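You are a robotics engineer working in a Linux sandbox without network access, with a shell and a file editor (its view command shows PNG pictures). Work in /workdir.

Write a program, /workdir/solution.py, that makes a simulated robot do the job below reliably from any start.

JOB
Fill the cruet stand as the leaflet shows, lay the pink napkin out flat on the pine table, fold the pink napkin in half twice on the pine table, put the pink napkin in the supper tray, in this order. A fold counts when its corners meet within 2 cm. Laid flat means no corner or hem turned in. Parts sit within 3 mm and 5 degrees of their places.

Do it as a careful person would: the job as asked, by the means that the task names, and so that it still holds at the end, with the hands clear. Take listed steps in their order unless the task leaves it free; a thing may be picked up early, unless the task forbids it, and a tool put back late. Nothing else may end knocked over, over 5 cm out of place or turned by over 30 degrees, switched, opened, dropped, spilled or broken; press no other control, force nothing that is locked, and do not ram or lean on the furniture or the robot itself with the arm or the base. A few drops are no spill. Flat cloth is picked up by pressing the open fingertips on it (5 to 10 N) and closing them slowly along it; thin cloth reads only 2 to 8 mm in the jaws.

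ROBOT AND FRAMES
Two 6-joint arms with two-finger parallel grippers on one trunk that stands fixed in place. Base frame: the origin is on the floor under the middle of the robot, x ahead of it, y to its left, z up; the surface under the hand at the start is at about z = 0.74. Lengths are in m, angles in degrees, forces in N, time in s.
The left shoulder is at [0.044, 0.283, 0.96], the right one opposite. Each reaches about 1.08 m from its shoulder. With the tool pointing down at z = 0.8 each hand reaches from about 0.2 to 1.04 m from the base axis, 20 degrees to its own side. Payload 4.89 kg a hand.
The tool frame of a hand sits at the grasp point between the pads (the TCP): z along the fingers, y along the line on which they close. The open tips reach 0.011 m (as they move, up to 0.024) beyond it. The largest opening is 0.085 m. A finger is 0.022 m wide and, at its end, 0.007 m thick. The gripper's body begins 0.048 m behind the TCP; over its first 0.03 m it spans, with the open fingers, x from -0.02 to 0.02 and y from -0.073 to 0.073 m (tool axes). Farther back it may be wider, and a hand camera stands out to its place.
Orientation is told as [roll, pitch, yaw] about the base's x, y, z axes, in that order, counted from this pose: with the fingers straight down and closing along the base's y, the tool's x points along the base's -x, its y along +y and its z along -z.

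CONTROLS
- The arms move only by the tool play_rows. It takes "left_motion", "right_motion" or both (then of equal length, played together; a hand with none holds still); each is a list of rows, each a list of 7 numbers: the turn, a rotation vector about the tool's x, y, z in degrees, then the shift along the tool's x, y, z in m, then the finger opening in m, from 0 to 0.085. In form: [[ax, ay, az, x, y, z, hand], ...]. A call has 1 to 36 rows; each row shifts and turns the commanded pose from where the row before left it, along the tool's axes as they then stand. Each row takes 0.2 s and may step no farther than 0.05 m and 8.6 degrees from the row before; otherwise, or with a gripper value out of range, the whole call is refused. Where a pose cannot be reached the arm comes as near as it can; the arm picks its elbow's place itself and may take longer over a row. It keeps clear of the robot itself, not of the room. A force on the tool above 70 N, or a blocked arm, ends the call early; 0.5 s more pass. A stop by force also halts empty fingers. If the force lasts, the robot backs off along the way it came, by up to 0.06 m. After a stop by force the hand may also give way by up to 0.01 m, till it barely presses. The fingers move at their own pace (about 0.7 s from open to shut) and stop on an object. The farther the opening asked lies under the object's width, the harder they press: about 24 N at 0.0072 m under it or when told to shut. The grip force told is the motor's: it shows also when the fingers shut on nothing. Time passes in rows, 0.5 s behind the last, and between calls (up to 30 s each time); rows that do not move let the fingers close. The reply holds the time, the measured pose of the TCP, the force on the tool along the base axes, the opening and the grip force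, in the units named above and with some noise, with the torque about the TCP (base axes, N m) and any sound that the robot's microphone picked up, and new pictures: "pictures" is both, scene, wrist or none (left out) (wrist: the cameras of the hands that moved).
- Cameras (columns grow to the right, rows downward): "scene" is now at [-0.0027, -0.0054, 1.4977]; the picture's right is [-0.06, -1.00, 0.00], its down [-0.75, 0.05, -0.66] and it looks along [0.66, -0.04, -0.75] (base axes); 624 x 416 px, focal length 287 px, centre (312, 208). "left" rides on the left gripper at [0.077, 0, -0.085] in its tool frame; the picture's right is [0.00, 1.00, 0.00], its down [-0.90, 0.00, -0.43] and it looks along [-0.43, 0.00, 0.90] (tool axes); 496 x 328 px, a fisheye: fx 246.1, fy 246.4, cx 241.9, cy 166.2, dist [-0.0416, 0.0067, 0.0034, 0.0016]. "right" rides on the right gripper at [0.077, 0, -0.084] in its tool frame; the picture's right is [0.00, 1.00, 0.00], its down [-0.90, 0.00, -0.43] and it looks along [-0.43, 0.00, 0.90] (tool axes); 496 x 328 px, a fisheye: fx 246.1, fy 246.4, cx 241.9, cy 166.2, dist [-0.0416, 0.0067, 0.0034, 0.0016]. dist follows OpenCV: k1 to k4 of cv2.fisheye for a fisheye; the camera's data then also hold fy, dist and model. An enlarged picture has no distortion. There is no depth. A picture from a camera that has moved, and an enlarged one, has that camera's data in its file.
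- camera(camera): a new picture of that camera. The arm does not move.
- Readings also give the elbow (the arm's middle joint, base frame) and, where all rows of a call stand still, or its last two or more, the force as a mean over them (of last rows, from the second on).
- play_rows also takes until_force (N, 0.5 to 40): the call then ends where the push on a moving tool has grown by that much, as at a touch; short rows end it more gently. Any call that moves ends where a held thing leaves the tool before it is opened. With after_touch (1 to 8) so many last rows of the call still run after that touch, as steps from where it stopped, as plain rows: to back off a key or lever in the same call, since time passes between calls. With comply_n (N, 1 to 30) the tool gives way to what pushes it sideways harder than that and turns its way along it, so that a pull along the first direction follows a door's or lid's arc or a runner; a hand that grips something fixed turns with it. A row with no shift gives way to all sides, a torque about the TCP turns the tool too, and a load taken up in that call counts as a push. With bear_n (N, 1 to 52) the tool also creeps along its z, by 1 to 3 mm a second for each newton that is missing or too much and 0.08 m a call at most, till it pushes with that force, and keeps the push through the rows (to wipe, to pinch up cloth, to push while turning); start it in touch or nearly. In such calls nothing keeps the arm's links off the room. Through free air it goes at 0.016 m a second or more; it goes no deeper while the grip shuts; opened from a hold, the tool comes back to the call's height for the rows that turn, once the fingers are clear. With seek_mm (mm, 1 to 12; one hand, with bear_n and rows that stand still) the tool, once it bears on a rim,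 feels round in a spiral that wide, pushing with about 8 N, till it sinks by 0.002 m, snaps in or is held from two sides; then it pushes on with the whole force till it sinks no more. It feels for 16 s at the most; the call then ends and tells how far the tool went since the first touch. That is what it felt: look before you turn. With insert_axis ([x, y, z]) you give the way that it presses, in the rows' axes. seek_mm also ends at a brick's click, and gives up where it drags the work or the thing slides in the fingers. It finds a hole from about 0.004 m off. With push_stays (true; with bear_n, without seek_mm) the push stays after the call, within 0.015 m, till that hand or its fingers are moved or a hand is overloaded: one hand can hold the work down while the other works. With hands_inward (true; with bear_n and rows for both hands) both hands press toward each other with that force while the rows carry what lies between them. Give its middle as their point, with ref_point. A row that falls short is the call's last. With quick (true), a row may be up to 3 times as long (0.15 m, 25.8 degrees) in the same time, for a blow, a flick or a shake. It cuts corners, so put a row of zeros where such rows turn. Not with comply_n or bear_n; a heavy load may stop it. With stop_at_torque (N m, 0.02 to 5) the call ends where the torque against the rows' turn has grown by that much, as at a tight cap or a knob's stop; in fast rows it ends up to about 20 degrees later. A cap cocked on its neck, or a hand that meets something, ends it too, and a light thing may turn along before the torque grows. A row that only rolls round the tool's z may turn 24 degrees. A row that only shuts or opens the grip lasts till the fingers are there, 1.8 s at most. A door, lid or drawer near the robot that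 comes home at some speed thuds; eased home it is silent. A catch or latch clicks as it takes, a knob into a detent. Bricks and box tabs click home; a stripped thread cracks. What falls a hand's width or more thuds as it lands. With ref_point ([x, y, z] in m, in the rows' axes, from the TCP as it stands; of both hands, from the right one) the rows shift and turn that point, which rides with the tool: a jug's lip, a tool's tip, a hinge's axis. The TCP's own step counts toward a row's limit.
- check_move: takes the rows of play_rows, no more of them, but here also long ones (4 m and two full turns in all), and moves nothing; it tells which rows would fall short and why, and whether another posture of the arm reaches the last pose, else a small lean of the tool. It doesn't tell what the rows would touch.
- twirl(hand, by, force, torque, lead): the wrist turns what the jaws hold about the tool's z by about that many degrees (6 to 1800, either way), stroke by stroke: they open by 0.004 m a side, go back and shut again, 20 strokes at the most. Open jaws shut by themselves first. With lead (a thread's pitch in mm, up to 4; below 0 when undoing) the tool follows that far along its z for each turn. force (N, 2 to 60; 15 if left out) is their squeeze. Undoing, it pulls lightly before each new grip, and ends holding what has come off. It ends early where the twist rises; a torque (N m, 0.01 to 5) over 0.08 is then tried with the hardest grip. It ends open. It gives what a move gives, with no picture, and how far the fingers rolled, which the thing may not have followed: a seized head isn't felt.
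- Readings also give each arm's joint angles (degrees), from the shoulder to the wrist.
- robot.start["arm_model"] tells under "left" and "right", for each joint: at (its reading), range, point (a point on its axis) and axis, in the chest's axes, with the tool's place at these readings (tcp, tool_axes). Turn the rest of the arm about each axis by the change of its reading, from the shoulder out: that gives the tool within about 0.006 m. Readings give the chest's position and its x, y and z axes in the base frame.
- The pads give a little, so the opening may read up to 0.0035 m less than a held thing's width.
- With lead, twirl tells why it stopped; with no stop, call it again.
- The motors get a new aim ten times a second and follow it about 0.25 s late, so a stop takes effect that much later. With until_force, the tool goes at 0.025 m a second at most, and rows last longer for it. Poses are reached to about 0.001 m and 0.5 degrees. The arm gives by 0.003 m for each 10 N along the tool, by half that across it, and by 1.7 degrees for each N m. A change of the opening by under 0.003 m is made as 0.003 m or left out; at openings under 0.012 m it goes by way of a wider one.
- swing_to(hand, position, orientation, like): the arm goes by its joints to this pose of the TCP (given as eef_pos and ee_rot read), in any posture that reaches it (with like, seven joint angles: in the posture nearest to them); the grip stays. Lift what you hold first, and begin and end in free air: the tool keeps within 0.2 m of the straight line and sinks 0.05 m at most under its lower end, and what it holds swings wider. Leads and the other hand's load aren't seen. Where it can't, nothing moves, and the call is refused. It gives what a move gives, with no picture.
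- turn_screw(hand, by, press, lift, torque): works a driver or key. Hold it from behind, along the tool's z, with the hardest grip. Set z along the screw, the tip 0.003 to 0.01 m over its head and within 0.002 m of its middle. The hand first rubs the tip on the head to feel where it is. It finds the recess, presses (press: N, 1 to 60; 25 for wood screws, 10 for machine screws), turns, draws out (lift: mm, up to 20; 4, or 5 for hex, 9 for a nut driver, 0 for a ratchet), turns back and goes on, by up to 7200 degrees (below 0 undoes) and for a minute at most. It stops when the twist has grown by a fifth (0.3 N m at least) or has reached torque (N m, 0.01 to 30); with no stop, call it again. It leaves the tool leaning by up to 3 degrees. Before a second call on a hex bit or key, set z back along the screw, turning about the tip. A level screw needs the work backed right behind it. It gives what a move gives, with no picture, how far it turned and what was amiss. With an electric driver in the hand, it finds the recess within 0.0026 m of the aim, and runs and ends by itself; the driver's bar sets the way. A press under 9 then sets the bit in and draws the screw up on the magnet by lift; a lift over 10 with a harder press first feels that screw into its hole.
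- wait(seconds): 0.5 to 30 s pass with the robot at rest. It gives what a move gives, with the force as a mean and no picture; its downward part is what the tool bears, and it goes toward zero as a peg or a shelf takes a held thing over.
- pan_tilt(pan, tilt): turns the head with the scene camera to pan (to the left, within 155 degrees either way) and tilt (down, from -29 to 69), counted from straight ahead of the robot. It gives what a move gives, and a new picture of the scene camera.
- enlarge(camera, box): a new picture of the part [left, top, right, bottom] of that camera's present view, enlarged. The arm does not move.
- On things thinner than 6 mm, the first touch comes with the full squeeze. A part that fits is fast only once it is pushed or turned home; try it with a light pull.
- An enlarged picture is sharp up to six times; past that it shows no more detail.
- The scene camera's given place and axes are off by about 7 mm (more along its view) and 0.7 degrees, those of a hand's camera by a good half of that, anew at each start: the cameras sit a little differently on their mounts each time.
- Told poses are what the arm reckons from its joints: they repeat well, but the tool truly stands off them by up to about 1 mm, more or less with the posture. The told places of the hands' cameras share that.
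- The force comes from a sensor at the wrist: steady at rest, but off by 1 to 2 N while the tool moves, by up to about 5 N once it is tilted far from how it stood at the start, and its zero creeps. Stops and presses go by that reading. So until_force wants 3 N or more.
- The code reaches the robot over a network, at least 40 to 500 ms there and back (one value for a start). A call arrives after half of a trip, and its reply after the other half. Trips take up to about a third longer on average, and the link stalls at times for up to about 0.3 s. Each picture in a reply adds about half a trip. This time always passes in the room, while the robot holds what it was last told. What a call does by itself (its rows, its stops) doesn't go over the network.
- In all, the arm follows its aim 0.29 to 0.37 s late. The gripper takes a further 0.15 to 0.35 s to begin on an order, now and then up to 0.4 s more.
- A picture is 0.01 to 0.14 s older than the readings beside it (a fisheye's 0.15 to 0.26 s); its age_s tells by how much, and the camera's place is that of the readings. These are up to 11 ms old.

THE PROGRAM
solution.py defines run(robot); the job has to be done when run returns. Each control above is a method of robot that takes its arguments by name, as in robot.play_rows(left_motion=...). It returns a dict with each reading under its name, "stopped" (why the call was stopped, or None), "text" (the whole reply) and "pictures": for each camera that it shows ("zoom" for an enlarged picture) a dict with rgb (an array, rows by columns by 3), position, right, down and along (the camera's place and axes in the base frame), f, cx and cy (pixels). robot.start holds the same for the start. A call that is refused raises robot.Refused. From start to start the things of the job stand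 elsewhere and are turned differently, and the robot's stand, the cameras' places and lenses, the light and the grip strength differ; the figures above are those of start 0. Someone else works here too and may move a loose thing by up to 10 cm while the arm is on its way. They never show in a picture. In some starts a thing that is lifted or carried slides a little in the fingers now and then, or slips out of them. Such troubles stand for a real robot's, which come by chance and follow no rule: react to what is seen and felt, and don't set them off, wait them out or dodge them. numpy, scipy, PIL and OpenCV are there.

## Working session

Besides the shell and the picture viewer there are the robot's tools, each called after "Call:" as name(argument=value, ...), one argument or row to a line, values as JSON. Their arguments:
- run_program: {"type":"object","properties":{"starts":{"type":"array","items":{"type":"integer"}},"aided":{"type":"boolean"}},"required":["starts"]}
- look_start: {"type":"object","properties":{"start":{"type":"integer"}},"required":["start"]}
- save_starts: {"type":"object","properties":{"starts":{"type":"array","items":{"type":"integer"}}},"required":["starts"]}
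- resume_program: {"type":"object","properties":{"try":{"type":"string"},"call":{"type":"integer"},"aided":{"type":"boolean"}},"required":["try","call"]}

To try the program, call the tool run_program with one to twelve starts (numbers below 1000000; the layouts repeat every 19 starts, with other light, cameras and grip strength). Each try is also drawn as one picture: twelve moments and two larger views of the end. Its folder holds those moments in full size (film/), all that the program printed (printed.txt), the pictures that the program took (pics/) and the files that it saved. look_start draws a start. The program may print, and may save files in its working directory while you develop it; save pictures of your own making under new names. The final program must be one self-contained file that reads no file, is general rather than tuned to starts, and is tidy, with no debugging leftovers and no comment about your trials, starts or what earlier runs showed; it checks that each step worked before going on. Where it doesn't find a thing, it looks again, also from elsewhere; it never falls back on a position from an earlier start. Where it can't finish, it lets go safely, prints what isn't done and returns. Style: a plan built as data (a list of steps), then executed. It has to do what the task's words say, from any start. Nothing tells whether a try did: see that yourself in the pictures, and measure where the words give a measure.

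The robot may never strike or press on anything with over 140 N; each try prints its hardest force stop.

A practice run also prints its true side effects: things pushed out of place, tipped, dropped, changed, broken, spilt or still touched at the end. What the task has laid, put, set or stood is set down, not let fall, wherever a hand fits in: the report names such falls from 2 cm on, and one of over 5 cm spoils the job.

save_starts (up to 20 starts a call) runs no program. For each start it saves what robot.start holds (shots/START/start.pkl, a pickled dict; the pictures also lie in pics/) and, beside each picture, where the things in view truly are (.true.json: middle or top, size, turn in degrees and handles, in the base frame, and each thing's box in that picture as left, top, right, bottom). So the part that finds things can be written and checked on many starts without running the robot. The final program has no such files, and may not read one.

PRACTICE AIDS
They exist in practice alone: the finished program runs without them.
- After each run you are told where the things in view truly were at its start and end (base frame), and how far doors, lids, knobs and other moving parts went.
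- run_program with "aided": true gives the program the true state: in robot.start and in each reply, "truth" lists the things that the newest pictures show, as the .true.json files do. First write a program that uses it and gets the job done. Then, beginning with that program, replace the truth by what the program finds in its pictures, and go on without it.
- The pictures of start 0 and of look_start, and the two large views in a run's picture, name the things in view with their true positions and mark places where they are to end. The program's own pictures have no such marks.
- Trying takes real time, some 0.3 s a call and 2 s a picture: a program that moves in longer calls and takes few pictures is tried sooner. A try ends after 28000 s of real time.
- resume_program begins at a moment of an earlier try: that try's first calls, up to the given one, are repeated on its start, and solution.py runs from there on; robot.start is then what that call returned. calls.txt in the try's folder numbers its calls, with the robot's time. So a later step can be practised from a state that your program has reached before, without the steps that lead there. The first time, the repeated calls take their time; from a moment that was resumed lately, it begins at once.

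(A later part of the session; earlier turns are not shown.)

```bash
cd /workdir; cat dev/p8_napkin.py dev/xl2.py dev/x6.py
```

```text
# ---------------------------------------------------------------- handling the napkin

PINCH_FORCE, EMPTY_JAWS = 7, 0.0008
Nip = namedtuple("Nip", "slant opening inset")
NIPS = dict(heap=Nip(90, 0.04, 0.022), fine=Nip(0, 0.03, 0.016), fold=Nip(0, 0.03, 0.016))
HANG_HEIGHT = 0.325

# A hand that holds cloth: the tool's axes at the pinch, and which way the cloth's rim faced there.
Pinch = namedtuple("Pinch", "axes outward")


def look_at_napkin(scene, around, reach=0.24):
    """The napkin as the scene camera sees it past the arms."""
    rig = scene.rig
    view = rig.close_up("scene", box_around(around, reach))
    sight = Sight([view])
    grid = Grid.around(around, reach + 0.04, CLOTH_CELL)
    solids = [solid for hand in HANDS for solid in rig.arm_solids(hand) + hand_solids(rig.pose(hand), 0.004)]
    solids += scene.contents(scene.stand) if scene.stand else []
    hidden, _ = view.from_above(grid, 0.002, covered_by(view, solids))
    cloth = see_cloth(sight, grid, scene.is_open_table(grid.xy) & (hidden < 0.5))
    if cloth is None:
        raise Trouble("the napkin is not where it was")
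    show_cloth(view, cloth)
    return cloth


def tips_at(xy, height, axes, opening=0.0):
    """The pose with the fingertips at this height over the table."""
    return Pose(at_height(xy, height) - axes[:, 2] * fingertip(opening), axes, opening)


def pinch_pose(scene, hand, xy, closing, opening, turn=0.0):
    """The pose just over a pinch, the way round that leaves the most room; turn is how the hand will turn afterwards."""
    posts = scene.posts(cloth=False)

    def merit(pose):
        yaws = np.array([0.0, turn]) + yaw_of(pose.axes)
        camera_out = SIDE[hand] * pose.axes[1, 0]
        return (min(room_left(hand_points(pose), posts), 0.015) + 0.002 * camera_out
                - 0.001 * max(np.abs(yaws + 10).max() - 135, 0))

    return max((tips_at(xy, 0.008, tool_axes(yaw), opening) for yaw in wrap(heading(closing) + np.array([90, -90]))), key=merit)


def pinch(scene, poses):
    """Press the open fingertips on the cloth and close them along it."""
    rig = scene.rig
    scene.travel({hand: pose._replace(position=pose.position + [0, 0, 0.11]) for hand, pose in poses.items()})
    rig.go({hand: [pose] for hand, pose in poses.items()}, speed=0.12)
    rig.move({hand: [Pose()] * 4 + [Pose(opening=opening) for opening in (*np.linspace(pose.opening, 0.013, 5)[1:], 0.0)]
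              for hand, pose in poses.items()}, rest=3, bear_n=PINCH_FORCE)
    note("pinch", [(hand, rig.width(hand), rig.squeeze(hand), rig.pose(hand).position) for hand in poses])
    rig.go({hand: [Pose(rig.aim[hand].position + [0, 0, 0.012])] for hand in poses}, speed=0.06)
    jaws(scene, poses)
    check_held(rig, poses)


def check_held(rig, hands):
    note("  held", [(hand, rig.width(hand), rig.squeeze(hand), rig.force(hand)) for hand in hands])
    for hand in hands:
        if rig.width(hand) < EMPTY_JAWS:
            raise Trouble(f"the {hand} hand does not hold the napkin")


def pinch_corners(scene, corners, outwards, nip):
    """Pinch a corner with each hand named; outwards is the way each corner is to point later on."""
    poses = {}
    for hand, corner in corners.items():
        closing = direction(heading(corner.inward) + nip.slant * np.sign(corner.inward[0] * -corner.inward[1]))
        turn = wrap(heading(outwards[hand]) - heading(-corner.inward))
        poses[hand] = pinch_pose(scene, hand, corner.tip + nip.inset * corner.inward, closing, nip.opening, turn)
    pinch(scene, poses)
    return {hand: Pinch(poses[hand].axes, -corner.inward) for hand, corner in corners.items()}


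def turned(held, outward):
    return turn_about([0, 0, 1], wrap(heading(outward) - heading(held.outward))) @ held.axes


def let_go(scene, hands, opening=0.03):
    rig = scene.rig
    rig.grip({hand: opening for hand in hands})
    rig.go({hand: [Pose(rig.aim[hand].position + [0, 0, 0.04])] for hand in hands}, speed=0.08)


def tips_of(rig, hand):
    aim = rig.aim[hand]
    return aim.position + aim.axes[:, 2] * fingertip(0.0)


def choose_bed(scene):
    """Where the napkin can lie flat with the most free table round it, and how much that is."""
    grid = scene.grid
    free = np.all(np.abs(scene.table.to_local(grid.xy)) < TABLE_HALF - 0.008, -1)
    for x, y, radius, top in scene.posts(cloth=False):
        free &= np.linalg.norm(grid.xy - [x, y], axis=-1) > radius + (0.02 if top > 0.06 else 0.0)
    room = (ndimage.distance_transform_edt(free) - ndimage.distance_transform_edt(~free)).astype(np.float32) * grid.cell
    square = Grid.around((0, 0), NAPKIN / 2 + 0.001, NAPKIN / 8).xy.reshape(-1, 2)
    centres = grid.xy[::2, ::2].reshape(-1, 2)
    centres = centres[(np.abs(centres[:, 1]) < 0.2) & (centres[:, 0] < 0.76)]
    options = []
    for yaw in range(-20, 21, 5):
        margin = sample(room, grid.pixels(centres[:, None] + Frame(np.zeros(2), yaw).to_base(square)), -1).min(1)
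        merit = np.minimum(margin, 0.05) - 0.0003 * abs(yaw) - 0.04 * np.abs(centres[:, 1]) - 0.03 * centres[:, 0]
        options.append((merit.max(), margin[merit.argmax()], Frame(centres[merit.argmax()], yaw)))
    _, margin, bed = max(options, key=lambda option: option[0])
    return bed, float(margin)


def diagonal(bed, way, hand):
    return unit(bed.to_base([way, SIDE[hand]]) - bed.centre)


def pair_at(bed, axes, span, along, height, lean=0.0):
    """Both hands side by side over the bed; lean points their fingers along its first axis."""
    tilt = turn_about([*left_of(direction(bed.yaw)), 0], -lean)
    return {hand: tips_at(bed.to_base([along, SIDE[hand] * span / 2]), height, tilt @ axes[hand]) for hand in HANDS}


def in_step(stations):
    return {hand: [station[hand] for station in stations] for hand in stations[0]}


def hang_and_lay(scene, held, bed, way):
    """Lift the napkin by two corners till it hangs, draw the hem taut, and lay it down towards this end of the bed."""
    rig = scene.rig
    axes = {hand: turned(held[hand], diagonal(bed, way, hand)) for hand in HANDS}
    tips = {hand: tips_of(rig, hand) for hand in HANDS}
    span = min(distance(*tips.values()), 0.24)
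    start, end = -way * (NAPKIN / 2 + 0.035), way * (NAPKIN / 2 - 0.012)
    middle = float(np.clip(bed.to_local(np.mean(list(tips.values()), 0))[0], -0.05, 0.05))
    lean = 20 if way < 0 else 0
    rig.go(in_step([pair_at(bed, axes, span, middle, 0.2)]), speed=0.15)
    rig.go(in_step([pair_at(bed, axes, span, middle, HANG_HEIGHT)]), speed=0.15)
    check_held(rig, HANDS)
    stopped = rig.move(in_step([pair_at(bed, axes, 0.29, middle, HANG_HEIGHT)]), speed=0.008, until_force=3)
    span = distance(*(tips_of(rig, hand) for hand in HANDS))
    note("taut", span, stopped)
    check_held(rig, HANDS)
    span -= 0.005
    rig.go(in_step([pair_at(bed, axes, span, middle, HANG_HEIGHT), pair_at(bed, axes, span, start, HANG_HEIGHT, lean)]), speed=0.12, rest=4)
    check_held(rig, HANDS)
    snapshot(scene, bed.centre, 0.2)
    rig.go(in_step([pair_at(bed, axes, span, start + way * 0.005, 0.29, lean), pair_at(bed, axes, span, end - way * 0.04, 0.025),
                    pair_at(bed, axes, span, end, 0.005)]), speed=0.12)
    check_held(rig, HANDS)
    jaws(scene, HANDS)
    let_go(scene, HANDS)


def clear_view(scene, bed):
    """Take the hands aside, just out of the scene camera's view of the bed."""
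    rig = scene.rig
    rig.go({hand: [Pose(at_height(rig.aim[hand].position, max(rig.aim[hand].position[2] - TABLE_Z, 0.15)))] for hand in HANDS})
    scene.travel({hand: Pose(at_height([0.5, bed.centre[1] + 0.38 * SIDE[hand]], 0.25), tool_axes()) for hand in HANDS})


def corner_near(cloth, place):
    return min(cloth.corners, key=lambda corner: distance(corner.tip, place))


def spread_napkin(scene):
    rig = scene.rig
    bed, margin = choose_bed(scene)
    note("bed", bed, margin)
    scene.bed = bed
    cloth = look_at_napkin(scene, scene.cloth.mean(0), 0.18)
    first = max(cloth.corners, key=lambda corner: corner.merit + 0.3 * corner.inward[0])
    outwards = {hand: diagonal(bed, -1, hand) for hand in HANDS}
    held = pinch_corners(scene, {"left": first}, outwards, NIPS["heap"])
    other = min(cloth.corners, key=lambda corner: corner.tip[1])
    goal = other.tip + 0.235 * unit(unit(first.tip - other.tip) + [0, 1.0])
    rig.go({"left": [tips_at(goal, 0.03, turned(held["left"], outwards["left"]))]}, speed=0.1)
    cloth = look_at_napkin(scene, cloth.centre, 0.2)
    second = max(cloth.corners, key=lambda corner: corner.merit - 5 * distance(corner.tip, other.tip))
    held.update(pinch_corners(scene, {"right": second}, outwards, NIPS["heap"]))
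    hang_and_lay(scene, held, bed, -1)
    clear_view(scene, bed)
    cloth = look_at_napkin(scene, bed.centre, 0.2)
    corners = {hand: corner_near(cloth, bed.to_base([0.17, 0.17 * SIDE[hand]])) for hand in HANDS}
    held = pinch_corners(scene, corners, {hand: diagonal(bed, 1, hand) for hand in HANDS}, NIPS["fine"])
    hang_and_lay(scene, held, bed, 1)
    clear_view(scene, bed)


def first_fold(scene):
    rig, bed = scene.rig, scene.bed
    cloth = look_at_napkin(scene, bed.centre, 0.2)
    far, near = ({hand: corner_near(cloth, bed.to_base([0.17 * way, 0.17 * SIDE[hand]])) for hand in HANDS} for way in (1, -1))
    held = pinch_corners(scene, far, {hand: -far[hand].inward for hand in HANDS}, NIPS["fold"])
    starts = {hand: tips_of(rig, hand)[:2] for hand in HANDS}
    back = unit(sum(near[hand].tip - far[hand].tip for hand in HANDS))
    ends = {hand: starts[hand] + back * ((near[hand].tip - starts[hand]) @ back - 0.7 * NIPS["fold"].inset) for hand in HANDS}
    stations = [{hand: tips_at(starts[hand] + part * (ends[hand] - starts[hand]), height,
                               turn_about([*left_of(back), 0], lean) @ held[hand].axes) for hand in HANDS}
                for part, height, lean in ((0.25, 0.08, 10), (0.5, 0.125, 20), (0.75, 0.075, 30), (0.94, 0.025, 35), (1.0, 0.012, 35))]
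    rig.go(in_step(stations), speed=0.1)
    check_held(rig, HANDS)
    jaws(scene, HANDS)
    let_go(scene, HANDS)
    clear_view(scene, bed)


def second_fold(scene):
    rig, bed = scene.rig, scene.bed
    cloth = look_at_napkin(scene, bed.centre, 0.2)
    local = bed.to_local(cloth.outline)
    low, high = np.percentile(local, 3, axis=0), np.percentile(local, 97, axis=0)
    middle = (low[0] + high[0]) / 2
    start, end = bed.to_base([middle, high[1] - 0.017]), bed.to_base([middle, low[1] + 0.012])
    back = unit(end - start)
    pose = pinch_pose(scene, "left", start, back, 0.024)
    pinch(scene, {"left": pose})
    rig.go({"left": [tips_at(start + part * (end - start), height, turn_about([*left_of(back), 0], lean) @ pose.axes)
                     for part, height, lean in ((0.25, 0.08, 10), (0.5, 0.125, 20), (0.75, 0.075, 30), (0.94, 0.03, 35), (1.0, 0.016, 35))]}, speed=0.1)
    check_held(rig, ["left"])
    jaws(scene, ['left'])
    let_go(scene, ["left"])
    clear_view(scene, bed)
    look_at_napkin(scene, bed.centre, 0.2)
def nip_pose(hand,xy,closing,opening,lean=None,yaw0=0):
    yaw=min(wrap(heading(closing)+np.array([90,-90])),key=lambda y:abs(wrap(y-yaw0))); yaw=yaw-360*(yaw>140)
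    axes=tool_axes(yaw)
    if lean is not None: axes=lean@axes
    low=0.011*abs(axes[2,0])
    return tips_at(xy,0.007+low,axes,opening)
def press_close(scene,poses,force=8,steps=4,up=0.03,far=True):
    rig=scene.rig
    if far: scene.travel({h:p._replace(position=p.position+[0,0,0.06]) for h,p in poses.items()})
    else: rig.go({h:[p._replace(position=p.position+[0,0,0.03])] for h,p in poses.items()})
    rig.go({h:[p] for h,p in poses.items()},speed=0.12)
    rig.move({h:[Pose()]*6 for h in poses},bear_n=force)
    note('  press',[(rig.force(h)[2],round(float(np.array(rig.reading[h+'_moment'])@p.axes[:,0])/(p.opening/2+0.003),1)) for h,p in poses.items()])
    c0=own(scene)
    rig.move({h:[Pose()]+[Pose(rig.aim[h].position+p.axes[:,0]*0.0002*(k+1),None,o) for k,o in enumerate(np.linspace(p.opening,0.007,steps+1)[1:])] for h,p in poses.items()},rest=1,bear_n=force)
    rig.grip({h:0.0 for h in poses})
    y=list(poses.values())[0].axes[:2,1]; note('  drawn',mm((own(scene)-c0)[:,:2]@y))
    for _ in range(2):
        if not rig.move({h:[Pose(rig.aim[h].position+[0,0,up])] for h in poses},speed=0.06): break
    return {h:rig.width(h) for h in poses}
def shot(scene,tag,xy,r=0.2,h=0.1):
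    keep(tag,scene.rig.close_up('scene',box_around(xy,r,h)).rgb)
def mm(v): return np.round(np.asarray(v)*1000).astype(int).tolist()
def fold_frame(c):
    """indices of far and near corners by hand, and the fold direction"""
    o=np.argsort(-c[:,0]); far=sorted(o[:2],key=lambda i:-c[i,1]); near=sorted(o[2:],key=lambda i:-c[i,1])
    far=dict(zip(HANDS,far)); near=dict(zip(HANDS,near))
    return far,near,unit(sum(c[near[h],:2]-c[far[h],:2] for h in HANDS))
def fold1(scene,opening=0.04,margin=0.006,side=0.008,force=8,lean=45,h=0.025,short=0.0,wide=0.07,apex=0.125,pics=False,pre=0,taut=0.0):
    rig=scene.rig; c=own(scene); far,near,back=fold_frame(c); mid=c[:,:2].mean(0)
    tilt=lambda a:turn_about([*left_of(back),0],a)
    held={}; starts={}
    for k in range(3):
        poses={}; c1=own(scene) if k else c
        for hand in HANDS:
            if hand in held: continue
            along=-SIDE[hand]*left_of(-back); o=opening+0.006*k
            xy=c1[far[hand],:2]+along*(margin+o/2)+back*side
            poses[hand]=nip_pose(hand,xy,along,o,tilt(-pre)); starts[hand]=xy
        w=press_close(scene,poses,force,up=0.015,far=k==0); note('  pinch',k,w)
        held.update({hand:tilt(pre)@poses[hand].axes for hand in poses if w[hand]>=0.0013})
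        if len(held)==2: break
        rig.grip({hand:0.05 for hand in HANDS if hand not in held})
    else: raise Trouble('no pinch')
    if pics: jaws(scene,HANDS)
    ends={hand:starts[hand]+(c[near[hand],:2]-c[far[hand],:2])-back*(side+short)+taut*SIDE[hand]*left_of(-back) for hand in HANDS}
    st=[{hand:tips_at(starts[hand]+part*(ends[hand]-starts[hand]),z,tilt(a)@held[hand]) for hand in HANDS}
        for part,z,a in ((0.22,0.075,lean*0.5-pre*0.5),(0.5,apex,lean),(0.75,0.085,lean),(1.0,h,lean))]
    rig.go(in_step(st[:2]),speed=0.12)
    if pics: shot(scene,'apex',mid)
    rig.go(in_step(st[2:]),speed=0.12,rest=1)
    note('  end',[(rig.width(hand),rig.force(hand)) for hand in HANDS])
    if pics: shot(scene,'end',mid); jaws(scene,HANDS)
    rig.grip({hand:wide for hand in HANDS})
    if pics: jaws(scene,HANDS)
    rig.go({hand:[Pose(rig.aim[hand].position+[0,0,0.06])] for hand in HANDS},speed=0.1)
    rig.go({hand:[Pose(at_height([0.5,mid[1]+0.36*SIDE[hand]],0.2),tool_axes())] for hand in HANDS})
    c2=own(scene); F=np.array([back,left_of(-back)])
    note('FOLD1',*[f"{hand[0]} gap(fwd,left,z) {mm(F@(c2[far[hand],:2]-c2[near[hand],:2]))} {mm(c2[far[hand],2]-c2[near[hand],2])} base moved {mm(F@(c2[near[hand],:2]-c[near[hand],:2]))};" for hand in HANDS],'top',truth('pink napkin')['top_z'])
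    shot(scene,'fold1',mid+back*0.07,0.17,0.02)
    return c2,far,near,back
def ridge_fold(scene,pts,way,opening=0.07,force=8,apart=0,lean=35,h=0.022,leg=0.15,back=0.07,drag=0.03,stretch=0.002,wide=0.035,pics=False,spin=0,shift=(0,0),steps=6,over=0.02,lean0=30,slope=1.0):
    """pts: hand->xy on the fold line; way: lay direction"""
    rig=scene.rig; mid=np.mean(list(pts.values()),0); poses={}; outs={}
    for hand,xy in pts.items():
        out=outs[hand]=unit(xy-mid) if len(pts)>1 else left_of(way)*np.sign(left_of(way)[1]*SIDE[hand]+1e-9)
        poses[hand]=nip_pose(hand,xy,way,opening,turn_about([*left_of(out),0],apart),heading(-out))
    w=press_close(scene,poses,force,steps=steps,up=0.02); note('  pinch',w)
    free=leg-opening/2
    def at(s,z,a,turn=spin,sh=1):
        R=turn_about([0,0,1],turn); d=R[:2,:2]@way
        return {hand:tips_at(mid+sh*np.array(shift)+R[:2,:2]@(pts[hand]-mid+stretch*outs[hand])+s*d,z,turn_about([*left_of(d),0],a)@R@poses[hand].axes) for hand in pts}
    rig.go(in_step([at(0,free+over,0,0,0)]),speed=0.1)
    rig.go(in_step([at(-back*k,free+over,0,spin*k,k) for k in np.linspace(0,1,int(abs(spin)/15)+2)[1:]]+[at(-back,free+over,lean0)]),speed=0.1,rest=2)
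    note('  hang',[(rig.width(hand),rig.force(hand)) for hand in pts])
    note('  hanging',mm(own(scene)-[0,0,0.74]))
    if pics: shot(scene,'hang',mid); [keep('w'+hand[0],rig.picture(hand).rgb) for hand in pts]
    rig.go(in_step([at(-back+0.015,free,lean0),at(-back+free*slope,h+0.005,lean),at(-back+free*slope+drag,h,lean)]),speed=0.1,rest=1)
    note('  laid',mm(own(scene)-[0,0,0.74]))
    rig.grip({hand:wide for hand in pts})
    rig.go({hand:[Pose(rig.aim[hand].position-0.06*rig.aim[hand].axes[:,2])] for hand in pts},speed=0.1)
    rig.go({hand:[Pose(rig.aim[hand].position+[0,0,0.08])] for hand in pts})
    scene.travel({hand:Pose(at_height([0.5,mid[1]+0.36*SIDE[hand]],0.2),tool_axes()) for hand in pts})
    c=own(scene); D=np.linalg.norm(c[:,None]-c,axis=-1)
    note('RIDGE gaps 01 02 03 12 13 23',mm(D[np.triu_indices(4,1)]),'top',truth('pink napkin')['top_z'],mm(c-[0,0,0.74]))
    shot(scene,'fold',np.array(truth('pink napkin')['centre'][:2]),0.17,0.02)
    return c
def fold_a(scene,inset=0.014,sign=1,**kw):
    c=own(scene); far,near,back=fold_frame(c)
    pts={hand:(c[far[hand],:2]+c[near[hand],:2])/2 for hand in HANDS}; u=unit(pts['left']-pts['right'])
    pts={hand:pts[hand]-SIDE[hand]*u*inset for hand in HANDS}
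    return ridge_fold(scene,pts,sign*left_of(u),**kw)
def strip(scene):
    """hem-side midpoint, direction along the strip (to the left), direction from hems to spine, width"""
    c=own(scene); i=np.argsort(np.linalg.norm(c-c[0],axis=1)); a,b=c[i[:2],:2].mean(0),c[i[2:],:2].mean(0)
    v=unit(a-b); v=v*np.sign(v[1]); e=(a+b)/2; u=left_of(v); u=u*np.sign(u@(np.array(truth('pink napkin')['centre'][:2])-e))
    cloth=look_at_napkin(scene,e+0.07*u,0.2); loc=(cloth.outline-e)@np.array([u,v]).T; mid=loc[np.abs(loc[:,1])<0.02,0]
    note('  strip',mid.min(),mid.max())
    return e+u*mid.min(),v,u,mid.max()-mid.min()
def fold_b(scene,hands=HANDS,part=0.45,inset=(0.016,0.02),sign=-1,**kw):
    e,v,u,w=strip(scene)
    if len(hands)==1: pts={hands[0]:e+u*w*part}
    else: pts={hands[0]:e+u*inset[0],hands[1]:e+u*(w-inset[1])}
    return ridge_fold(scene,pts,sign*v,**kw)
def checked(rig,paths):
    mo={}
    for hand,ps in paths.items():
        b=rig.aim[hand]; mo[hand+'_motion']=rows=[]
        for p in ps:
            rows.append([float(v) for v in (*Rotation.from_matrix(b.axes.T@p.axes).as_rotvec(degrees=True),*(b.axes.T@(p.position-b.position)),p.opening or 0.04)]); b=p
    return rig.robot.check_move(**mo)
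def gaps(scene,tag):
    c=own(scene); D=np.linalg.norm(c[:,None]-c,axis=-1)
    note(tag,'gaps 01 02 03 12 13 23',mm(D[np.triu_indices(4,1)]),'top',truth('pink napkin')['top_z'],'open',truth('pink napkin')['lies_open'],mm(c-[0,0,0.74])); return c
def ridge_edge(scene,xe,y,opening=0.05,force=14,inset=0.016,over=0.02,lean=25,stretch=0.003,leg=0.131,pics=False):
    rig=scene.rig; c=own(scene); far,near,back=fold_frame(c)
    pts={hand:(c[far[hand],:2]+c[near[hand],:2])/2 for hand in HANDS}; u=unit(pts['left']-pts['right']); mid=np.mean(list(pts.values()),0)
    pts={hand:pts[hand]-SIDE[hand]*u*inset for hand in HANDS}; span=distance(*pts.values())+2*stretch
    poses={hand:nip_pose(hand,pts[hand],left_of(u),opening,None,heading(-u*SIDE[hand])) for hand in HANDS}
    note('  pinch',press_close(scene,poses,force,steps=6,up=0.02))
    def at(x,z,a=0): return {hand:tips_at([x,y+SIDE[hand]*span/2],z,turn_about([0,1,0],a)@tool_axes(-90*SIDE[hand])) for hand in HANDS}
    rig.go({hand:[Pose(at_height(pts[hand],0.16))] for hand in HANDS},speed=0.12)
    rig.go(in_step([at(xe+0.05,0.165),at(xe-0.02,0.16),at(xe-0.02,0.11)]),speed=0.12,rest=1)
    note('  hanging',mm(own(scene)-[0,0,0.74]))
    end=xe+leg-over
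    rig.go(in_step([at(xe+0.05,0.085,lean/2),at(end-0.02,0.04,lean),at(end,0.018,lean)]),speed=0.1,rest=1)
    rig.grip({hand:0.035 for hand in HANDS})
    rig.go({hand:[Pose(rig.aim[hand].position-0.06*rig.aim[hand].axes[:,2])] for hand in HANDS},speed=0.1)
    rig.go({hand:[Pose(at_height([0.5,y+0.3*SIDE[hand]],0.16),tool_axes(-90*SIDE[hand]))] for hand in HANDS})
    c=gaps(scene,'EDGE1'); shot(scene,'fold',[xe+0.06,y],0.17,0.02); return c
def lean_axes(yaw,side,apart):
    """side: body leans towards +y; apart: body leans towards +x"""
    return turn_about([1,0,0],-side)@turn_about([0,1,0],apart)@tool_axes(yaw)
def ridge_turn(scene,xe,y,opening=0.05,force=14,inset=0.016,over=0.022,lean=25,stretch=0.003,zt=0.035,speed=0.12):
    rig=scene.rig; c=own(scene); far,near,back=fold_frame(c)
    pts={hand:(c[far[hand],:2]+c[near[hand],:2])/2 for hand in HANDS}; u=unit(pts['left']-pts['right'])
    pts={hand:pts[hand]-SIDE[hand]*u*inset for hand in HANDS}; span=distance(*pts.values())+2*stretch
    poses={hand:nip_pose(hand,pts[hand],left_of(u),opening,None,90) for hand in HANDS}
    note('  pinch',press_close(scene,poses,force,steps=6,up=0.02))
    def at(F,s,z,a=0): return {hand:tips_at(F.to_base([s,SIDE[hand]*span/2]),z,turn_about([0,0,1],F.yaw)@turn_about([0,1,0],a)@tool_axes(90)) for hand in HANDS}
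    E=Frame(np.array([xe,y]),0)
    rig.go({hand:[Pose(at_height(pts[hand],0.16))] for hand in HANDS},speed=0.12)
    rig.go(in_step([at(E,0.05,0.165),at(E,-0.02,0.16),at(E,-0.02,0.11)]),speed=0.15)
    rig.go(in_step([at(E,0.05,0.085),at(E,0.11,0.05),at(E,0.15,zt)]),speed=0.12)
    note('  swept',mm(own(scene)-[0,0,0.74]))
    st=[at(Frame(np.array([xe+0.09+0.06*min(1,k*2),y]),-90*k),0.06+0.02*k,zt,lean*k*k) for k in np.linspace(0,1,9)[1:]]
    rig.go(in_step(st),speed=speed)
    note('  turned',mm(own(scene)-[0,0,0.74]))
    rig.go(in_step([at(Frame(np.array([xe+0.15-over,y]),-90),0.11,0.018,lean)]),speed=0.08,rest=1)
    rig.grip({hand:0.035 for hand in HANDS})
    rig.go({hand:[Pose(rig.aim[hand].position-0.06*rig.aim[hand].axes[:,2])] for hand in HANDS},speed=0.1)
    rig.go({hand:[Pose(rig.aim[hand].position+[0,0,0.06])] for hand in HANDS})
    rig.go({hand:[Pose(at_height([xe+0.1,y+0.3*SIDE[hand]],0.16),tool_axes(0))] for hand in HANDS})
    c=gaps(scene,'EDGE1'); shot(scene,'fold',[xe+0.13,y],0.17,0.02); return c
def edge_axes(hand,lean,apart,yaw=0):
    return turn_about([0,0,1],yaw)@turn_about([0,1,0],lean)@turn_about([1,0,0],-apart*SIDE[hand])@tool_axes(-90*SIDE[hand])
def edge_scoop(scene,xe,ys,L=0.03,tilt=30,apart=18,opening=0.07,pics=False):
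    rig=scene.rig
    def at(dx,z,o):
        out={}
        for hand,y in ys.items():
            A=edge_axes(hand,-tilt,apart); c=A[:,1]*np.sign(A[0,1])
            out[hand]=Pose(np.array([xe+dx,y,TABLE_Z+z])+c*o/2-A[:,2]*fingertip(o),A,o)
        return out
    scene.travel({h:p._replace(position=p.position+[0,0,0.04]) for h,p in at(-L-0.012,0.03,opening).items()})
    rig.go(in_step([at(-L-0.012,0.01,opening),at(-L*0.5-0.012,-0.024,opening)]),speed=0.1)
    if pics: jaws(scene,ys)
    rig.go(in_step([at(-0.012,-0.022,opening),at(-0.006,-0.008,opening),at(-0.003,0.006,opening)]),speed=0.04)
    if pics: jaws(scene,ys)
    rig.go(in_step([at(-0.003,0.006,o) for o in np.linspace(opening,0.008,6)[1:]]),speed=0.1)
    rig.move(in_step([at(-0.003,0.006,0.0)]),rest=5)
    note('  scooped',[(rig.width(h),rig.force(h).round(1)) for h in ys],mm(own(scene)-[0,0,0.74]))
    if pics: jaws(scene,ys)
def edge_fold(scene,xe,hands=HANDS,inset=(0.016,0.022),width=0.14,tilt=30,lean=30,apart=18,apex=0.12,h=0.015,pics=False,short=0.0,**kw):
    rig=scene.rig; c=own(scene); o=np.argsort(c[:,0]); near,far=c[o[:2],:2].mean(0),c[o[2:],:2].mean(0); L=xe-near[0]; v=unit(far-near)
    ys={'left':near[1]-inset[0],'right':near[1]-width+inset[1]} if len(hands)==2 else {hands[0]:near[1]-inset[0]}
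    edge_scoop(scene,xe,ys,L,tilt,apart,pics=pics,**kw)
    st=[]; yaw=heading(v)
    for part,z,a in ((0.2,0.07,-tilt*0.5),(0.5,apex,lean*0.3),(0.78,0.075,lean),(1.0,h,lean)):
        row={}
        for hand,y in ys.items():
            s=np.array([xe,y]); loc=Frame(near,yaw).to_local(s); e=Frame(far,yaw).to_base([-(loc[0]-0.006)-short,loc[1]])
            row[hand]=tips_at(s+part*(e-s),z,edge_axes(hand,a,apart,2*yaw*part))
        st.append(row)
    rig.go(in_step(st[:2]),speed=0.1)
    if pics: shot(scene,'apex',(near+far)/2)
    rig.go(in_step(st[2:]),speed=0.1,rest=1)
    note('  end',[(rig.width(hand),rig.force(hand).round(1)) for hand in ys],mm(own(scene)-[0,0,0.74]))
    if pics: [keep('w'+hand[0],rig.picture(hand).rgb) for hand in ys]
    rig.grip({hand:0.025 for hand in ys})
    rig.go({hand:[Pose(rig.aim[hand].position-0.05*rig.aim[hand].axes[:,2])] for hand in ys},speed=0.08)
    rig.go({hand:[Pose(at_height([xe+0.15,near[1]-0.07+0.3*SIDE[hand]],0.16),tool_axes(-90*SIDE[hand]))] for hand in ys})
    c=gaps(scene,'FOLD2'); shot(scene,'fold',np.array(truth('pink napkin')['centre'][:2]),0.12,0.02); return c
def nose_of(scene):
    c=own(scene); cloth=look_at_napkin(scene,np.array(truth('pink napkin')['centre'][:2]),0.14)
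    o=cloth.outline; m=o[(np.abs(o[:,1]-cloth.centre[1])<0.04)&(o[:,0]<cloth.centre[0])]
    n=m.mean(0); d=np.linalg.svd(m-n)[2][1]; return n,d*np.sign(d[0])
def nose_scoop(scene,hand,nose,inward,deep=0.032,tilt=7,force=8,pics=False):
    rig=scene.rig; o=deep+0.008
    A=turn_about([*left_of(inward),0],-tilt)@tool_axes(heading(inward)+90); c=A[:,1]*np.sign(A[:2,1]@inward)
    p=tips_at(nose+inward*(deep-o/2),0.014,A,o)
    scene.travel({hand:p._replace(position=p.position+[0,0,0.06])}); rig.go({hand:[p]},speed=0.12)
    rig.move({hand:[Pose()]*7},bear_n=force); p0=rig.aim[hand].position
    note('  press',p0,rig.reading[hand+'_moment'])
    if pics: jaws(scene,[hand])
    rig.move({hand:[Pose(p0+np.append(inward,0)*(o-k)/2,None,k) for k in np.linspace(o,0.012,6)[1:]]},rest=1,bear_n=force)
    rig.grip({hand:0.0}); note('  scooped',rig.width(hand)); gaps(scene,'held')
    if pics: jaws(scene,[hand])
def tow(scene,hand,tray,z=0.06,lean=30,back=0.05,pics=False):
    rig=scene.rig; p=tips_of(rig,hand)[:2]; yaw0=yaw_of(rig.aim[hand].axes)
    way=-direction(tray.yaw+90)*np.sign(direction(tray.yaw+90)[1]) if abs(direction(tray.yaw)[1])<0.7 else -direction(tray.yaw)*np.sign(direction(tray.yaw)[1])
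    yaw1=heading(way)+90; d0=-direction(yaw0-90)
    def at(xy,z,d,a): return tips_at(xy,z,turn_about([*left_of(d),0],a)@tool_axes(heading(d)+270 if heading(d)<0 else heading(d)-90))
    return way,at
def _run(robot):
    scene=resumed(robot,'015_start21'); rig=scene.rig; xe=0.36; hand='right'
    gaps(scene,'before'); nose,inward=nose_of(scene); tray=Frame(np.array([0.682,-0.296]),17.0)
    if RUN%2==1:
        A=tool_axes(-90); p=tips_at(nose+0.035*inward,0.016,A,0.0)
        scene.travel({hand:p._replace(position=p.position+[0,0,0.06])}); rig.go({hand:[p]},speed=0.12)
        rig.move({hand:[Pose()]*7},bear_n=8); p0=rig.aim[hand].position
        rig.move({hand:[Pose(p0+[xe-0.028-nose[0],0,0])]},speed=0.05,bear_n=8,rest=1); note(rig.force(hand))
        rig.go({hand:[Pose(rig.aim[hand].position+[0,0,0.05])]}); gaps(scene,'dragged'); jaws(scene,[hand])
        edge_scoop(scene,xe-0.002,{hand:nose[1]},0.026,30,0,pics=True)
        yaw=90
    else:
        nose_scoop(scene,hand,nose,inward,pics=True); yaw=yaw_of(rig.aim[hand].axes)
    p=tips_of(rig,hand)[:2]
    def at(xy,z,turn,a): return tips_at(xy,z,turn_about([0,0,1],turn)@turn_about([0,1,0],-a)@tool_axes(90))
    way=direction(17-90); end=tray.centre+0.05*way
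    rig.go({hand:[at(p,0.06,0,10)]},speed=0.08)
    mid=tray.centre-0.15*way
    rig.go({hand:[at(p+k*(mid-p),0.075,45*k,10) for k in (0.33,0.66,1)]},speed=0.08); gaps(scene,'towed'); shot(scene,'tow',mid,0.17)
    rig.go({hand:[at(tray.centre-0.03*way,0.07,45,20),at(end-0.02*way,0.04,45,30),at(end,0.022,45,30)]},speed=0.08,rest=1); gaps(scene,'in')
    rig.grip({hand:0.03}); rig.go({hand:[Pose(rig.aim[hand].position-0.06*rig.aim[hand].axes[:,2])]},speed=0.08)
    rig.go({hand:[Pose(at_height([0.4,-0.5],0.25),tool_axes(45))]}); gaps(scene,'TRAY'); shot(scene,'tray',tray.centre,0.17,0.02)
```

```bash
cd /workdir; cat dev/p4_find.py
```

```text
# ---------------------------------------------------------------- what the things look like

# Tints: log colours less those of the pine table.
PALETTE = {
    "wood": [(0.0, 0.0, 0.0), (-0.25, 0.07, -0.02), (0.2, -0.05, 0.06), (-0.4, -0.01, -0.08)],
    "walnut": [(-0.45, 0.09, 0.07), (-0.7, 0.13, 0.07), (-1.05, 0.13, 0.01), (-0.35, 0.0, 0.14)],
    "white": [(0.48, -0.22, 0.39), (0.1, -0.19, 0.35), (0.55, -0.27, 0.5), (-0.25, -0.16, 0.3)],
    "pink": [(0.2, -0.02, 0.48), (-0.15, 0.08, 0.48), (-0.4, 0.42, 0.75)],
    "black": [(-1.03, -0.07, 0.19), (-1.4, -0.12, 0.25), (-0.8, -0.05, 0.13)],
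    "brown": [(-1.0, 0.33, -0.2), (-0.75, 0.27, -0.15), (-1.3, 0.4, -0.1)],
    "green": [(-0.18, -0.46, -0.56), (-0.43, -0.36, -0.59), (-0.2, -0.3, -0.35)],
    "yellow": [(0.08, -0.02, -1.0), (0.12, -0.05, -0.65), (-0.5, 0.04, -0.95), (-0.94, 0.08, -0.7), (0.0, 0.02, -0.42)],
    "tray": [(-0.46, -0.52, 0.22), (-0.9, -0.5, 0.22), (-0.3, -0.42, 0.3)],
}
TINT_SPREAD = np.array([0.25, 0.06, 0.09], np.float32)

# profile: (radius, height) up the side; rims: (radius, height, degrees seen on either side of the front);
# tips: how high over the part's foot the fingertips take it; held: its width there.
Shape = namedtuple("Shape", "profile rims tips held")
SHAKER = Shape([(0.016, 0.0), (0.016, 0.048), (0.0135, 0.054), (0.0124, 0.067)],
               [(0.016, 0.0, 75), (0.0135, 0.0536, 70), (0.0124, 0.061, 180)], 0.026, 0.032)
BOTTLE = Shape([(0.018, 0.0), (0.018, 0.049), (0.0095, 0.068), (0.0092, 0.098)],
               [(0.018, 0.0, 75), (0.018, 0.049, 110), (0.0095, 0.080, 60), (0.0092, 0.090, 180)], 0.066, 0.019)
POT = Shape([(0.02, 0.0), (0.02, 0.0415)], [(0.02, 0.0, 70), (0.02, 0.0415, 180), (0.017, 0.0415, 180)], 0.018, 0.04)
LID = Shape([(0.021, 0.006), (0.021, 0.009), (0.007, 0.012), (0.007, 0.026)],
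            [(0.021, 0.008, 180), (0.007, 0.024, 180)], 0.0135, 0.014)

# hole: along the stand from its middle, left to right with the handle at the back, as on the leaflet;
# seat: the height of the part's foot there.
Part = namedtuple("Part", "shape colour hole seat")
STAND_TOP, HOLE_FLOOR = 0.02, 0.008
PARTS = {
    "salt pot": Part(SHAKER, "white", -0.098, HOLE_FLOOR),
    "pepper pot": Part(SHAKER, "black", -0.053, HOLE_FLOOR),
    "vinegar bottle": Part(BOTTLE, "brown", -0.005, HOLE_FLOOR),
    "oil bottle": Part(BOTTLE, "green", 0.045, HOLE_FLOOR),
    "mustard pot": Part(POT, "yellow", 0.096, HOLE_FLOOR),
    "mustard lid": Part(LID, "yellow", 0.096, HOLE_FLOOR + 0.036),
}
STAND_HALF, HOLE_ROW, HOLE_PLAY = np.array([0.123, 0.034]), -0.0035, 0.001
HANDLE_ROW, HANDLE_HALF, HANDLE_TOP = 0.027, 0.031, 0.078
TABLE_HALF = np.array([0.34, 0.64])
TRAY_HALF, TRAY_FLOOR, TRAY_RIM = np.array([0.15, 0.12]), 0.004, 0.018
LEAFLET_HALF, LEAFLET_TOP, LEAFLET_LEAN = 0.21, 0.27, 0.35


class Frame(namedtuple("Frame", "centre yaw")):
    """A place and a turn on the table."""

    def to_base(self, local):
        along = direction(self.yaw)
        return self.centre + np.asarray(local) @ np.array([along, left_of(along)])

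    def to_local(self, xy):
        along = direction(self.yaw)
        return (np.asarray(xy)[..., :2] - self.centre) @ np.column_stack([along, left_of(along)])

    def corners(self, half):
        return self.to_base(np.array([[1, 1], [-1, 1], [-1, -1], [1, -1]]) * half)


def colour_shares(view, wood=None):
    """For each colour of the palette, how surely each pixel has it."""
    colours = log_colours(cv2.GaussianBlur(view.rgb, (0, 0), 0.8))
    tint = (colours - (wood_colour(colours[::5, ::5]) if wood is None else wood)) / TINT_SPREAD
    misfit = {name: np.min([np.sum((tint - np.float32(entry / TINT_SPREAD)) ** 2, -1) for entry in entries], 0)
              for name, entries in PALETTE.items()}
    least = np.min(list(misfit.values()), 0)
    weights = {name: np.exp((least - value) / 2) for name, value in misfit.items()}
    total = sum(weights.values())
    return {name: weight / total for name, weight in weights.items()}


class Sight:
    """Several pictures of the table, sorted by colour."""

    def __init__(self, views, wood=None):
        self.views = views
        self.shares = [colour_shares(view, wood) for view in views]

    def map(self, grid, colours, height=0.0):
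        total, count = np.zeros(grid.shape, np.float32), np.zeros(grid.shape, np.float32)
        for view, shares in zip(self.views, self.shares):
            share, seen = view.from_above(grid, height, sum(shares[colour] for colour in colours))
            total += share * seen
            count += seen
        return total / np.maximum(count, 1)


# ---------------------------------------------------------------- finding the things

def find_table(view):
    """The frame of the pine table's top, or None. Its near edge merges with the apron, so the far one counts."""
    grid = Grid((0.2, -1.0), (1.5, 1.0), 0.005)
    rgb, seen = view.from_above(grid)
    colours = log_colours(rgb)
    middle = seen & (np.abs(grid.xy - [0.75, 0.0]) < [0.25, 0.5]).all(-1)
    wood = morph(seen & is_wood(colours - wood_colour(colours[middle])), cv2.MORPH_CLOSE, 2)
    labels, count = ndimage.label(morph(wood, cv2.MORPH_OPEN, 7))
    sizes = np.bincount(labels.ravel(), minlength=count + 1)[1:] * grid.cell ** 2
    if sizes.sum() < 0.3:
        return None
    top = np.isin(labels, 1 + np.flatnonzero(sizes > 0.03))
    centre, size, angle = cv2.minAreaRect(grid.xy[top].astype(np.float32))
    yaw = wrap(angle + (90 if size[0] > size[1] else 0), 180)
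    return Frame(np.array(centre) + direction(yaw) * (min(size) / 2 - TABLE_HALF[0] - 0.01), yaw)


def match_boxes(grid, boxes, yaws):
    """The frame in which boxes, each (map, weight, low corner, high corner), have the highest weighted mean."""
    reach = int(max(np.linalg.norm(np.abs([low, high]).max(0)) for _, _, low, high in boxes) / grid.cell) + 1
    offsets = (np.moveaxis(np.indices((2 * reach + 1,) * 2), 0, -1) - reach) * grid.cell
    best = (-np.inf, None)
    for yaw in yaws:
        local = Frame(np.zeros(2), yaw).to_local(offsets)
        score = 0
        for share, weight, low, high in boxes:
            kernel = np.all((local >= low) & (local <= high), -1).astype(np.float32)
            score = score + weight * cv2.filter2D(share, -1, kernel / kernel.sum(), borderType=cv2.BORDER_CONSTANT)
        cell = np.unravel_index(np.argmax(score), grid.shape)
        if score[cell] > best[0]:
            best = (float(score[cell]), Frame(grid.xy[cell], float(yaw)))
    return best


def match_rectangle(grid, share, half, border):
    """The rectangle that is filled with this colour and has none of it in a border round it."""
    ratio = np.prod(half) / (np.prod(half + border) - np.prod(half))
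    boxes = [(share, 1 + ratio, -half, half), (share, -1 - ratio, -half - border, half + border)]
    return match_boxes(grid, boxes, np.arange(0, 180, 3))


def find_tray(sight, grid):
    score, frame = match_rectangle(grid, sight.map(grid, ["tray"], 0.01), TRAY_HALF, 0.03)
    return frame if score > 0.3 else None


def find_leaflet(sight, grid):
    """The frame of the leaflet's foot, with its second axis pointing behind it."""
    paper, wood = sight.map(grid, ["white"]), sight.map(grid, ["wood"])
    boxes = [(paper, 1.0, (-LEAFLET_HALF, 0.0), (LEAFLET_HALF, 0.025)),
             (wood, 0.5, (-LEAFLET_HALF, -0.02), (LEAFLET_HALF, 0.0))]
    score, frame = match_boxes(grid, boxes, np.arange(-130, -49, 2))
    return frame if score > 0.95 else None


def part_probes(shape):
    """Points on a part's coloured side and points just off it: (towards the camera, sideways, up)."""
    (radius, low), (_, high) = shape.profile[:2]

    def arc(size, height, angles):
        return [(*(size * direction(angle)), height) for angle in angles]

    front, all_round = np.linspace(-60, 60, 5), np.arange(0, 360, 30)
    if shape is LID:
        return np.array(arc(0.017, high, all_round)), np.array(arc(0.026, high, all_round))
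    levels = np.linspace(low + 0.003, high - 0.003, 5)
    on = [point for level in levels for point in arc(radius - 0.001, level, front)]
    off = arc(radius + 0.005, low, front) + [point for level in levels for point in arc(radius + 0.005, level, (-90, 90))]
    if shape is POT:
        on, off = on + arc(radius - 0.002, high, all_round), off + arc(radius + 0.005, high, front + 180)
    return np.array(on), np.array(off)


def facing(view, centres, offsets):
    """Offsets (towards the camera, sideways, up) from each of these places on the table, as points."""
    towards = view.position[:2] - centres
    towards = (towards / np.linalg.norm(towards, axis=-1, keepdims=True))[:, None]
    xy = centres[:, None] + offsets[:, :1] * towards + offsets[:, 1:2] * towards[..., ::-1] * [-1, 1]
    return at_height(xy, offsets[:, 2])


def find_part(sight, name, places):
    """The one of these places where the part stands on the table, or None."""
    part = PARTS[name]
    on, off = part_probes(part.shape)
    best, found = 0.55, None
    for view, shares in zip(sight.views, sight.shares):
        share = shares[part.colour]
        probe = facing(view, places, on[2:3])[:, 0]
        likely = places[view.shows(probe) & (sample(share, view.project(probe)) > 0.3)]
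        if len(likely):
            score = (sample(share, view.project(facing(view, likely, on))).mean(1)
                     - sample(share, view.project(facing(view, likely, off)), 1).mean(1))
            if score.max() > best:
                near = np.linalg.norm(likely - likely[score.argmax()], axis=1) < 0.008
                best, found = score.max(), likely[near & (score > score.max() - 0.05)].mean(0)
    return found


def cloth_mask(sight, grid, height=0.0, allowed=True):
    """The patch of the map that the napkin covers: the pale one with the most pink in it."""
    pink = sight.map(grid, ["pink"], height)
    pale = allowed & (pink + sight.map(grid, ["white"], height) > 0.5)
    labels, count = ndimage.label(morph(pale, cv2.MORPH_CLOSE, 0.003 / grid.cell))
    amounts = ndimage.sum(pink, labels, np.arange(1, count + 1)) * grid.cell ** 2
    if not count or amounts.max() < 0.0005:
        return None
    return ndimage.binary_fill_holes(labels == 1 + amounts.argmax())


# ---------------------------------------------------------------- fitting outlines to edges

def ring(centre, radius, angles):
    """Points of a level circle, and its tangents."""
    spokes = np.column_stack([direction(np.asarray(angles, float)).T, np.zeros(len(angles))])
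    return centre + radius * spokes, np.cross([0, 0, 1], spokes)


def line(start, end, count):
    return np.linspace(start, end, count), np.tile(unit(np.subtract(end, start)), (count, 1))


def joined(pieces):
    return tuple(np.vstack(column) for column in zip(*pieces))


def part_outline(shape, foot, view, lean=np.eye(3), sunk=0.0):
    """The edges that the view shows of a part with its foot at this point, so far sunk into a hole."""
    eye = lean.T @ (view.position - foot)
    front = heading(eye)
    pieces = [ring([0, 0, height], radius, front + np.linspace(-half, half, 30, endpoint=half < 180))
              for radius, height, half in shape.rims]
    (radius, low), (_, high) = shape.profile[:2]
    if shape is not LID:
        aside = np.degrees(np.arccos(min(radius / np.linalg.norm(eye[:2]), 1.0)))
        for angle in (front - aside, front + aside):
            side = radius * direction(angle)
            pieces.append(line([*side, low + 0.004], [*side, high - 0.004], 12))
    points, tangents = joined(pieces)
    shown = points[:, 2] >= sunk
    return foot + points[shown] @ lean.T, tangents[shown] @ lean.T


def part_solids(shape, foot, lean=np.eye(3)):
    """The part as convex sets of points, a little oversize."""
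    rings = [ring([0, 0, height], radius + 0.002, np.arange(0, 360, 30))[0] for radius, height in shape.profile]
    return [foot + np.vstack(pair) @ lean.T for pair in zip(rings, rings[1:])]


def hole_of(stand, name):
    return stand.to_base([PARTS[name].hole, HOLE_ROW])


def stand_outline(stand):
    pieces = [ring(at_height(hole_of(stand, name), STAND_TOP), part.shape.profile[0][0] + HOLE_PLAY, np.arange(0, 360, 9))
              for name, part in PARTS.items() if part.shape is not LID]
    corners = at_height(stand.corners(STAND_HALF), STAND_TOP)
    pieces += [line(a + 0.06 * (b - a), b - 0.06 * (b - a), int(distance(a, b) / 0.008))
               for a, b in zip(corners, np.roll(corners, 1, 0))]
    return joined(pieces)


def covered_by(view, solids):
    """The pixels that these convex sets of points cover."""
    mask = np.zeros(view.rgb.shape[:2], np.uint8)
    for solid in solids:
        pixels = np.clip(view.project(solid), -5000, 5000).astype(np.float32)
        cv2.fillConvexPoly(mask, np.round(cv2.convexHull(pixels)).astype(np.int32), 1)
    return mask.astype(np.float32)


class Edges:
    """The colour edges of a picture, without those that the given solids hide."""

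    def __init__(self, view, solids=()):
        self.view = view
        colours = cv2.GaussianBlur(log_colours(view.rgb), (0, 0), 1.2)
        self.slopes = [np.ascontiguousarray(slope) for slope in np.gradient(colours, axis=(1, 0))]
        self.hidden = covered_by(view, solids)

    def across(self, points, tangents):
        """The outline's pixels, its normals in the picture, and which of them can be seen."""
        pixels = self.view.project(points)
        along = self.view.project(points + 1e-4 * tangents) - pixels
        normals = along[..., ::-1] * [1, -1] / np.maximum(np.linalg.norm(along, axis=-1, keepdims=True), 1e-9)
        return pixels, normals, self.view.shows(points, 5) & (sample(self.hidden, pixels) < 0.5)

    def strength(self, pixels, normals):
        return np.linalg.norm(sum(sample(slope, pixels) * normals[..., i:i + 1] for i, slope in enumerate(self.slopes)), axis=-1)

    def best_shift(self, outline, shifts):
        """The one of these shifts that lays the outline on the strongest edges."""
        points, tangents = outline
        _, normals, seen = self.across(points, tangents)
        if not seen.any():
            return np.zeros(3)
        strength = self.strength(self.view.project(points[seen] + shifts[:, None]), normals[seen])
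        return shifts[np.argmax(np.sqrt(np.minimum(strength, 0.08)).mean(1))]

    def fit(self, outline, start, freedom):
        """Draw outline(values) onto the nearest edges. Returns the values and the share that then lies on edges."""
        values = start = np.asarray(start, float)
        scale = self.view.focal[0] / distance(self.view.position, outline(start)[0].mean(0))
        for reach in (0.003, 0.002, 0.0012, 0.001):
            pixels, normals, seen = self.across(*outline(values))
            if seen.sum() < 20:
                return start, 0.0
            steps = np.arange(-1, 1.001, 0.05) * max(reach * scale, 2.5)
            strength = self.strength(pixels[:, None] + steps[:, None] * normals[:, None], normals[:, None])
            peak = strength.argmax(1)
            target = pixels + steps[peak, None] * normals
            weight = seen * (peak > 0) * (peak < len(steps) - 1) * np.clip(strength.max(1) / 0.04, 0, 1)
            noise = max(0.0003 * scale, 0.5)

            def misfit(trial):
                off = np.sum((self.view.project(outline(trial)[0]) - target) * normals, 1) / noise
                return np.concatenate([weight * off / np.sqrt(1 + np.abs(off)), 2 * (trial - start) / freedom])

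            values = least_squares(misfit, values, x_scale=freedom, max_nfev=8).x
        off = np.abs(np.sum((self.view.project(outline(values)[0]) - target) * normals, 1))
        return values, float(np.mean(((off < 2 * noise) & (weight > 0.3))[seen]))


def shifts_within(reach, step):
    offsets = Grid.around((0, 0), reach, step).xy.reshape(-1, 2)
    return np.column_stack([offsets, np.zeros(len(offsets))])


def fit_part(edges, shape, foot, reach, sunk=0.0):
    """The foot of an upright part within reach of this one, and the share of its outline that is seen."""

    def outline(xy):
        return part_outline(shape, np.append(xy, foot[2]), edges.view, sunk=sunk)

    start = foot[:2] + edges.best_shift(outline(foot[:2]), shifts_within(reach, 0.0007))[:2]
    xy, support = edges.fit(outline, start, np.full(2, 0.003))
    return np.append(xy, foot[2]), support


def fit_stand(edges, stand, reach):
    centre = stand.centre + edges.best_shift(stand_outline(stand), shifts_within(reach, 0.001))[:2]
    values, support = edges.fit(lambda values: stand_outline(Frame(values[:2], values[2])),
                                [*centre, stand.yaw], np.array([0.004, 0.004, 3.0]))
    return Frame(values[:2], float(values[2])), support


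def find_stand(sight, grid, allowed, contents):
    """The stand's frame, its way round told by the sizes of its holes; or None. contents(stand) is what stands in it."""
    share = sight.map(grid, ["walnut", "brown"], 0.015) * allowed
    for _ in range(3):
        _, rough = match_rectangle(grid, share, STAND_HALF, 0.015)
        corners = at_height(rough.corners(STAND_HALF + 0.01), STAND_TOP)
        view = max(sight.views, key=lambda view: view.shows(corners).sum())
        fits = []
        for turn in (0, 180):
            edges = Edges(view, contents(Frame(rough.centre, rough.yaw + turn)))
            fits += [fit_stand(edges, Frame(rough.centre, rough.yaw + turn + slant), 0.014) for slant in (-4, 0, 4)]
        stand, support = max(fits, key=lambda fit: fit[1])
        if support > 0.55:
            return stand
        share = share * ~grid.polygon(rough.corners(STAND_HALF * 0.7))
    return None
```

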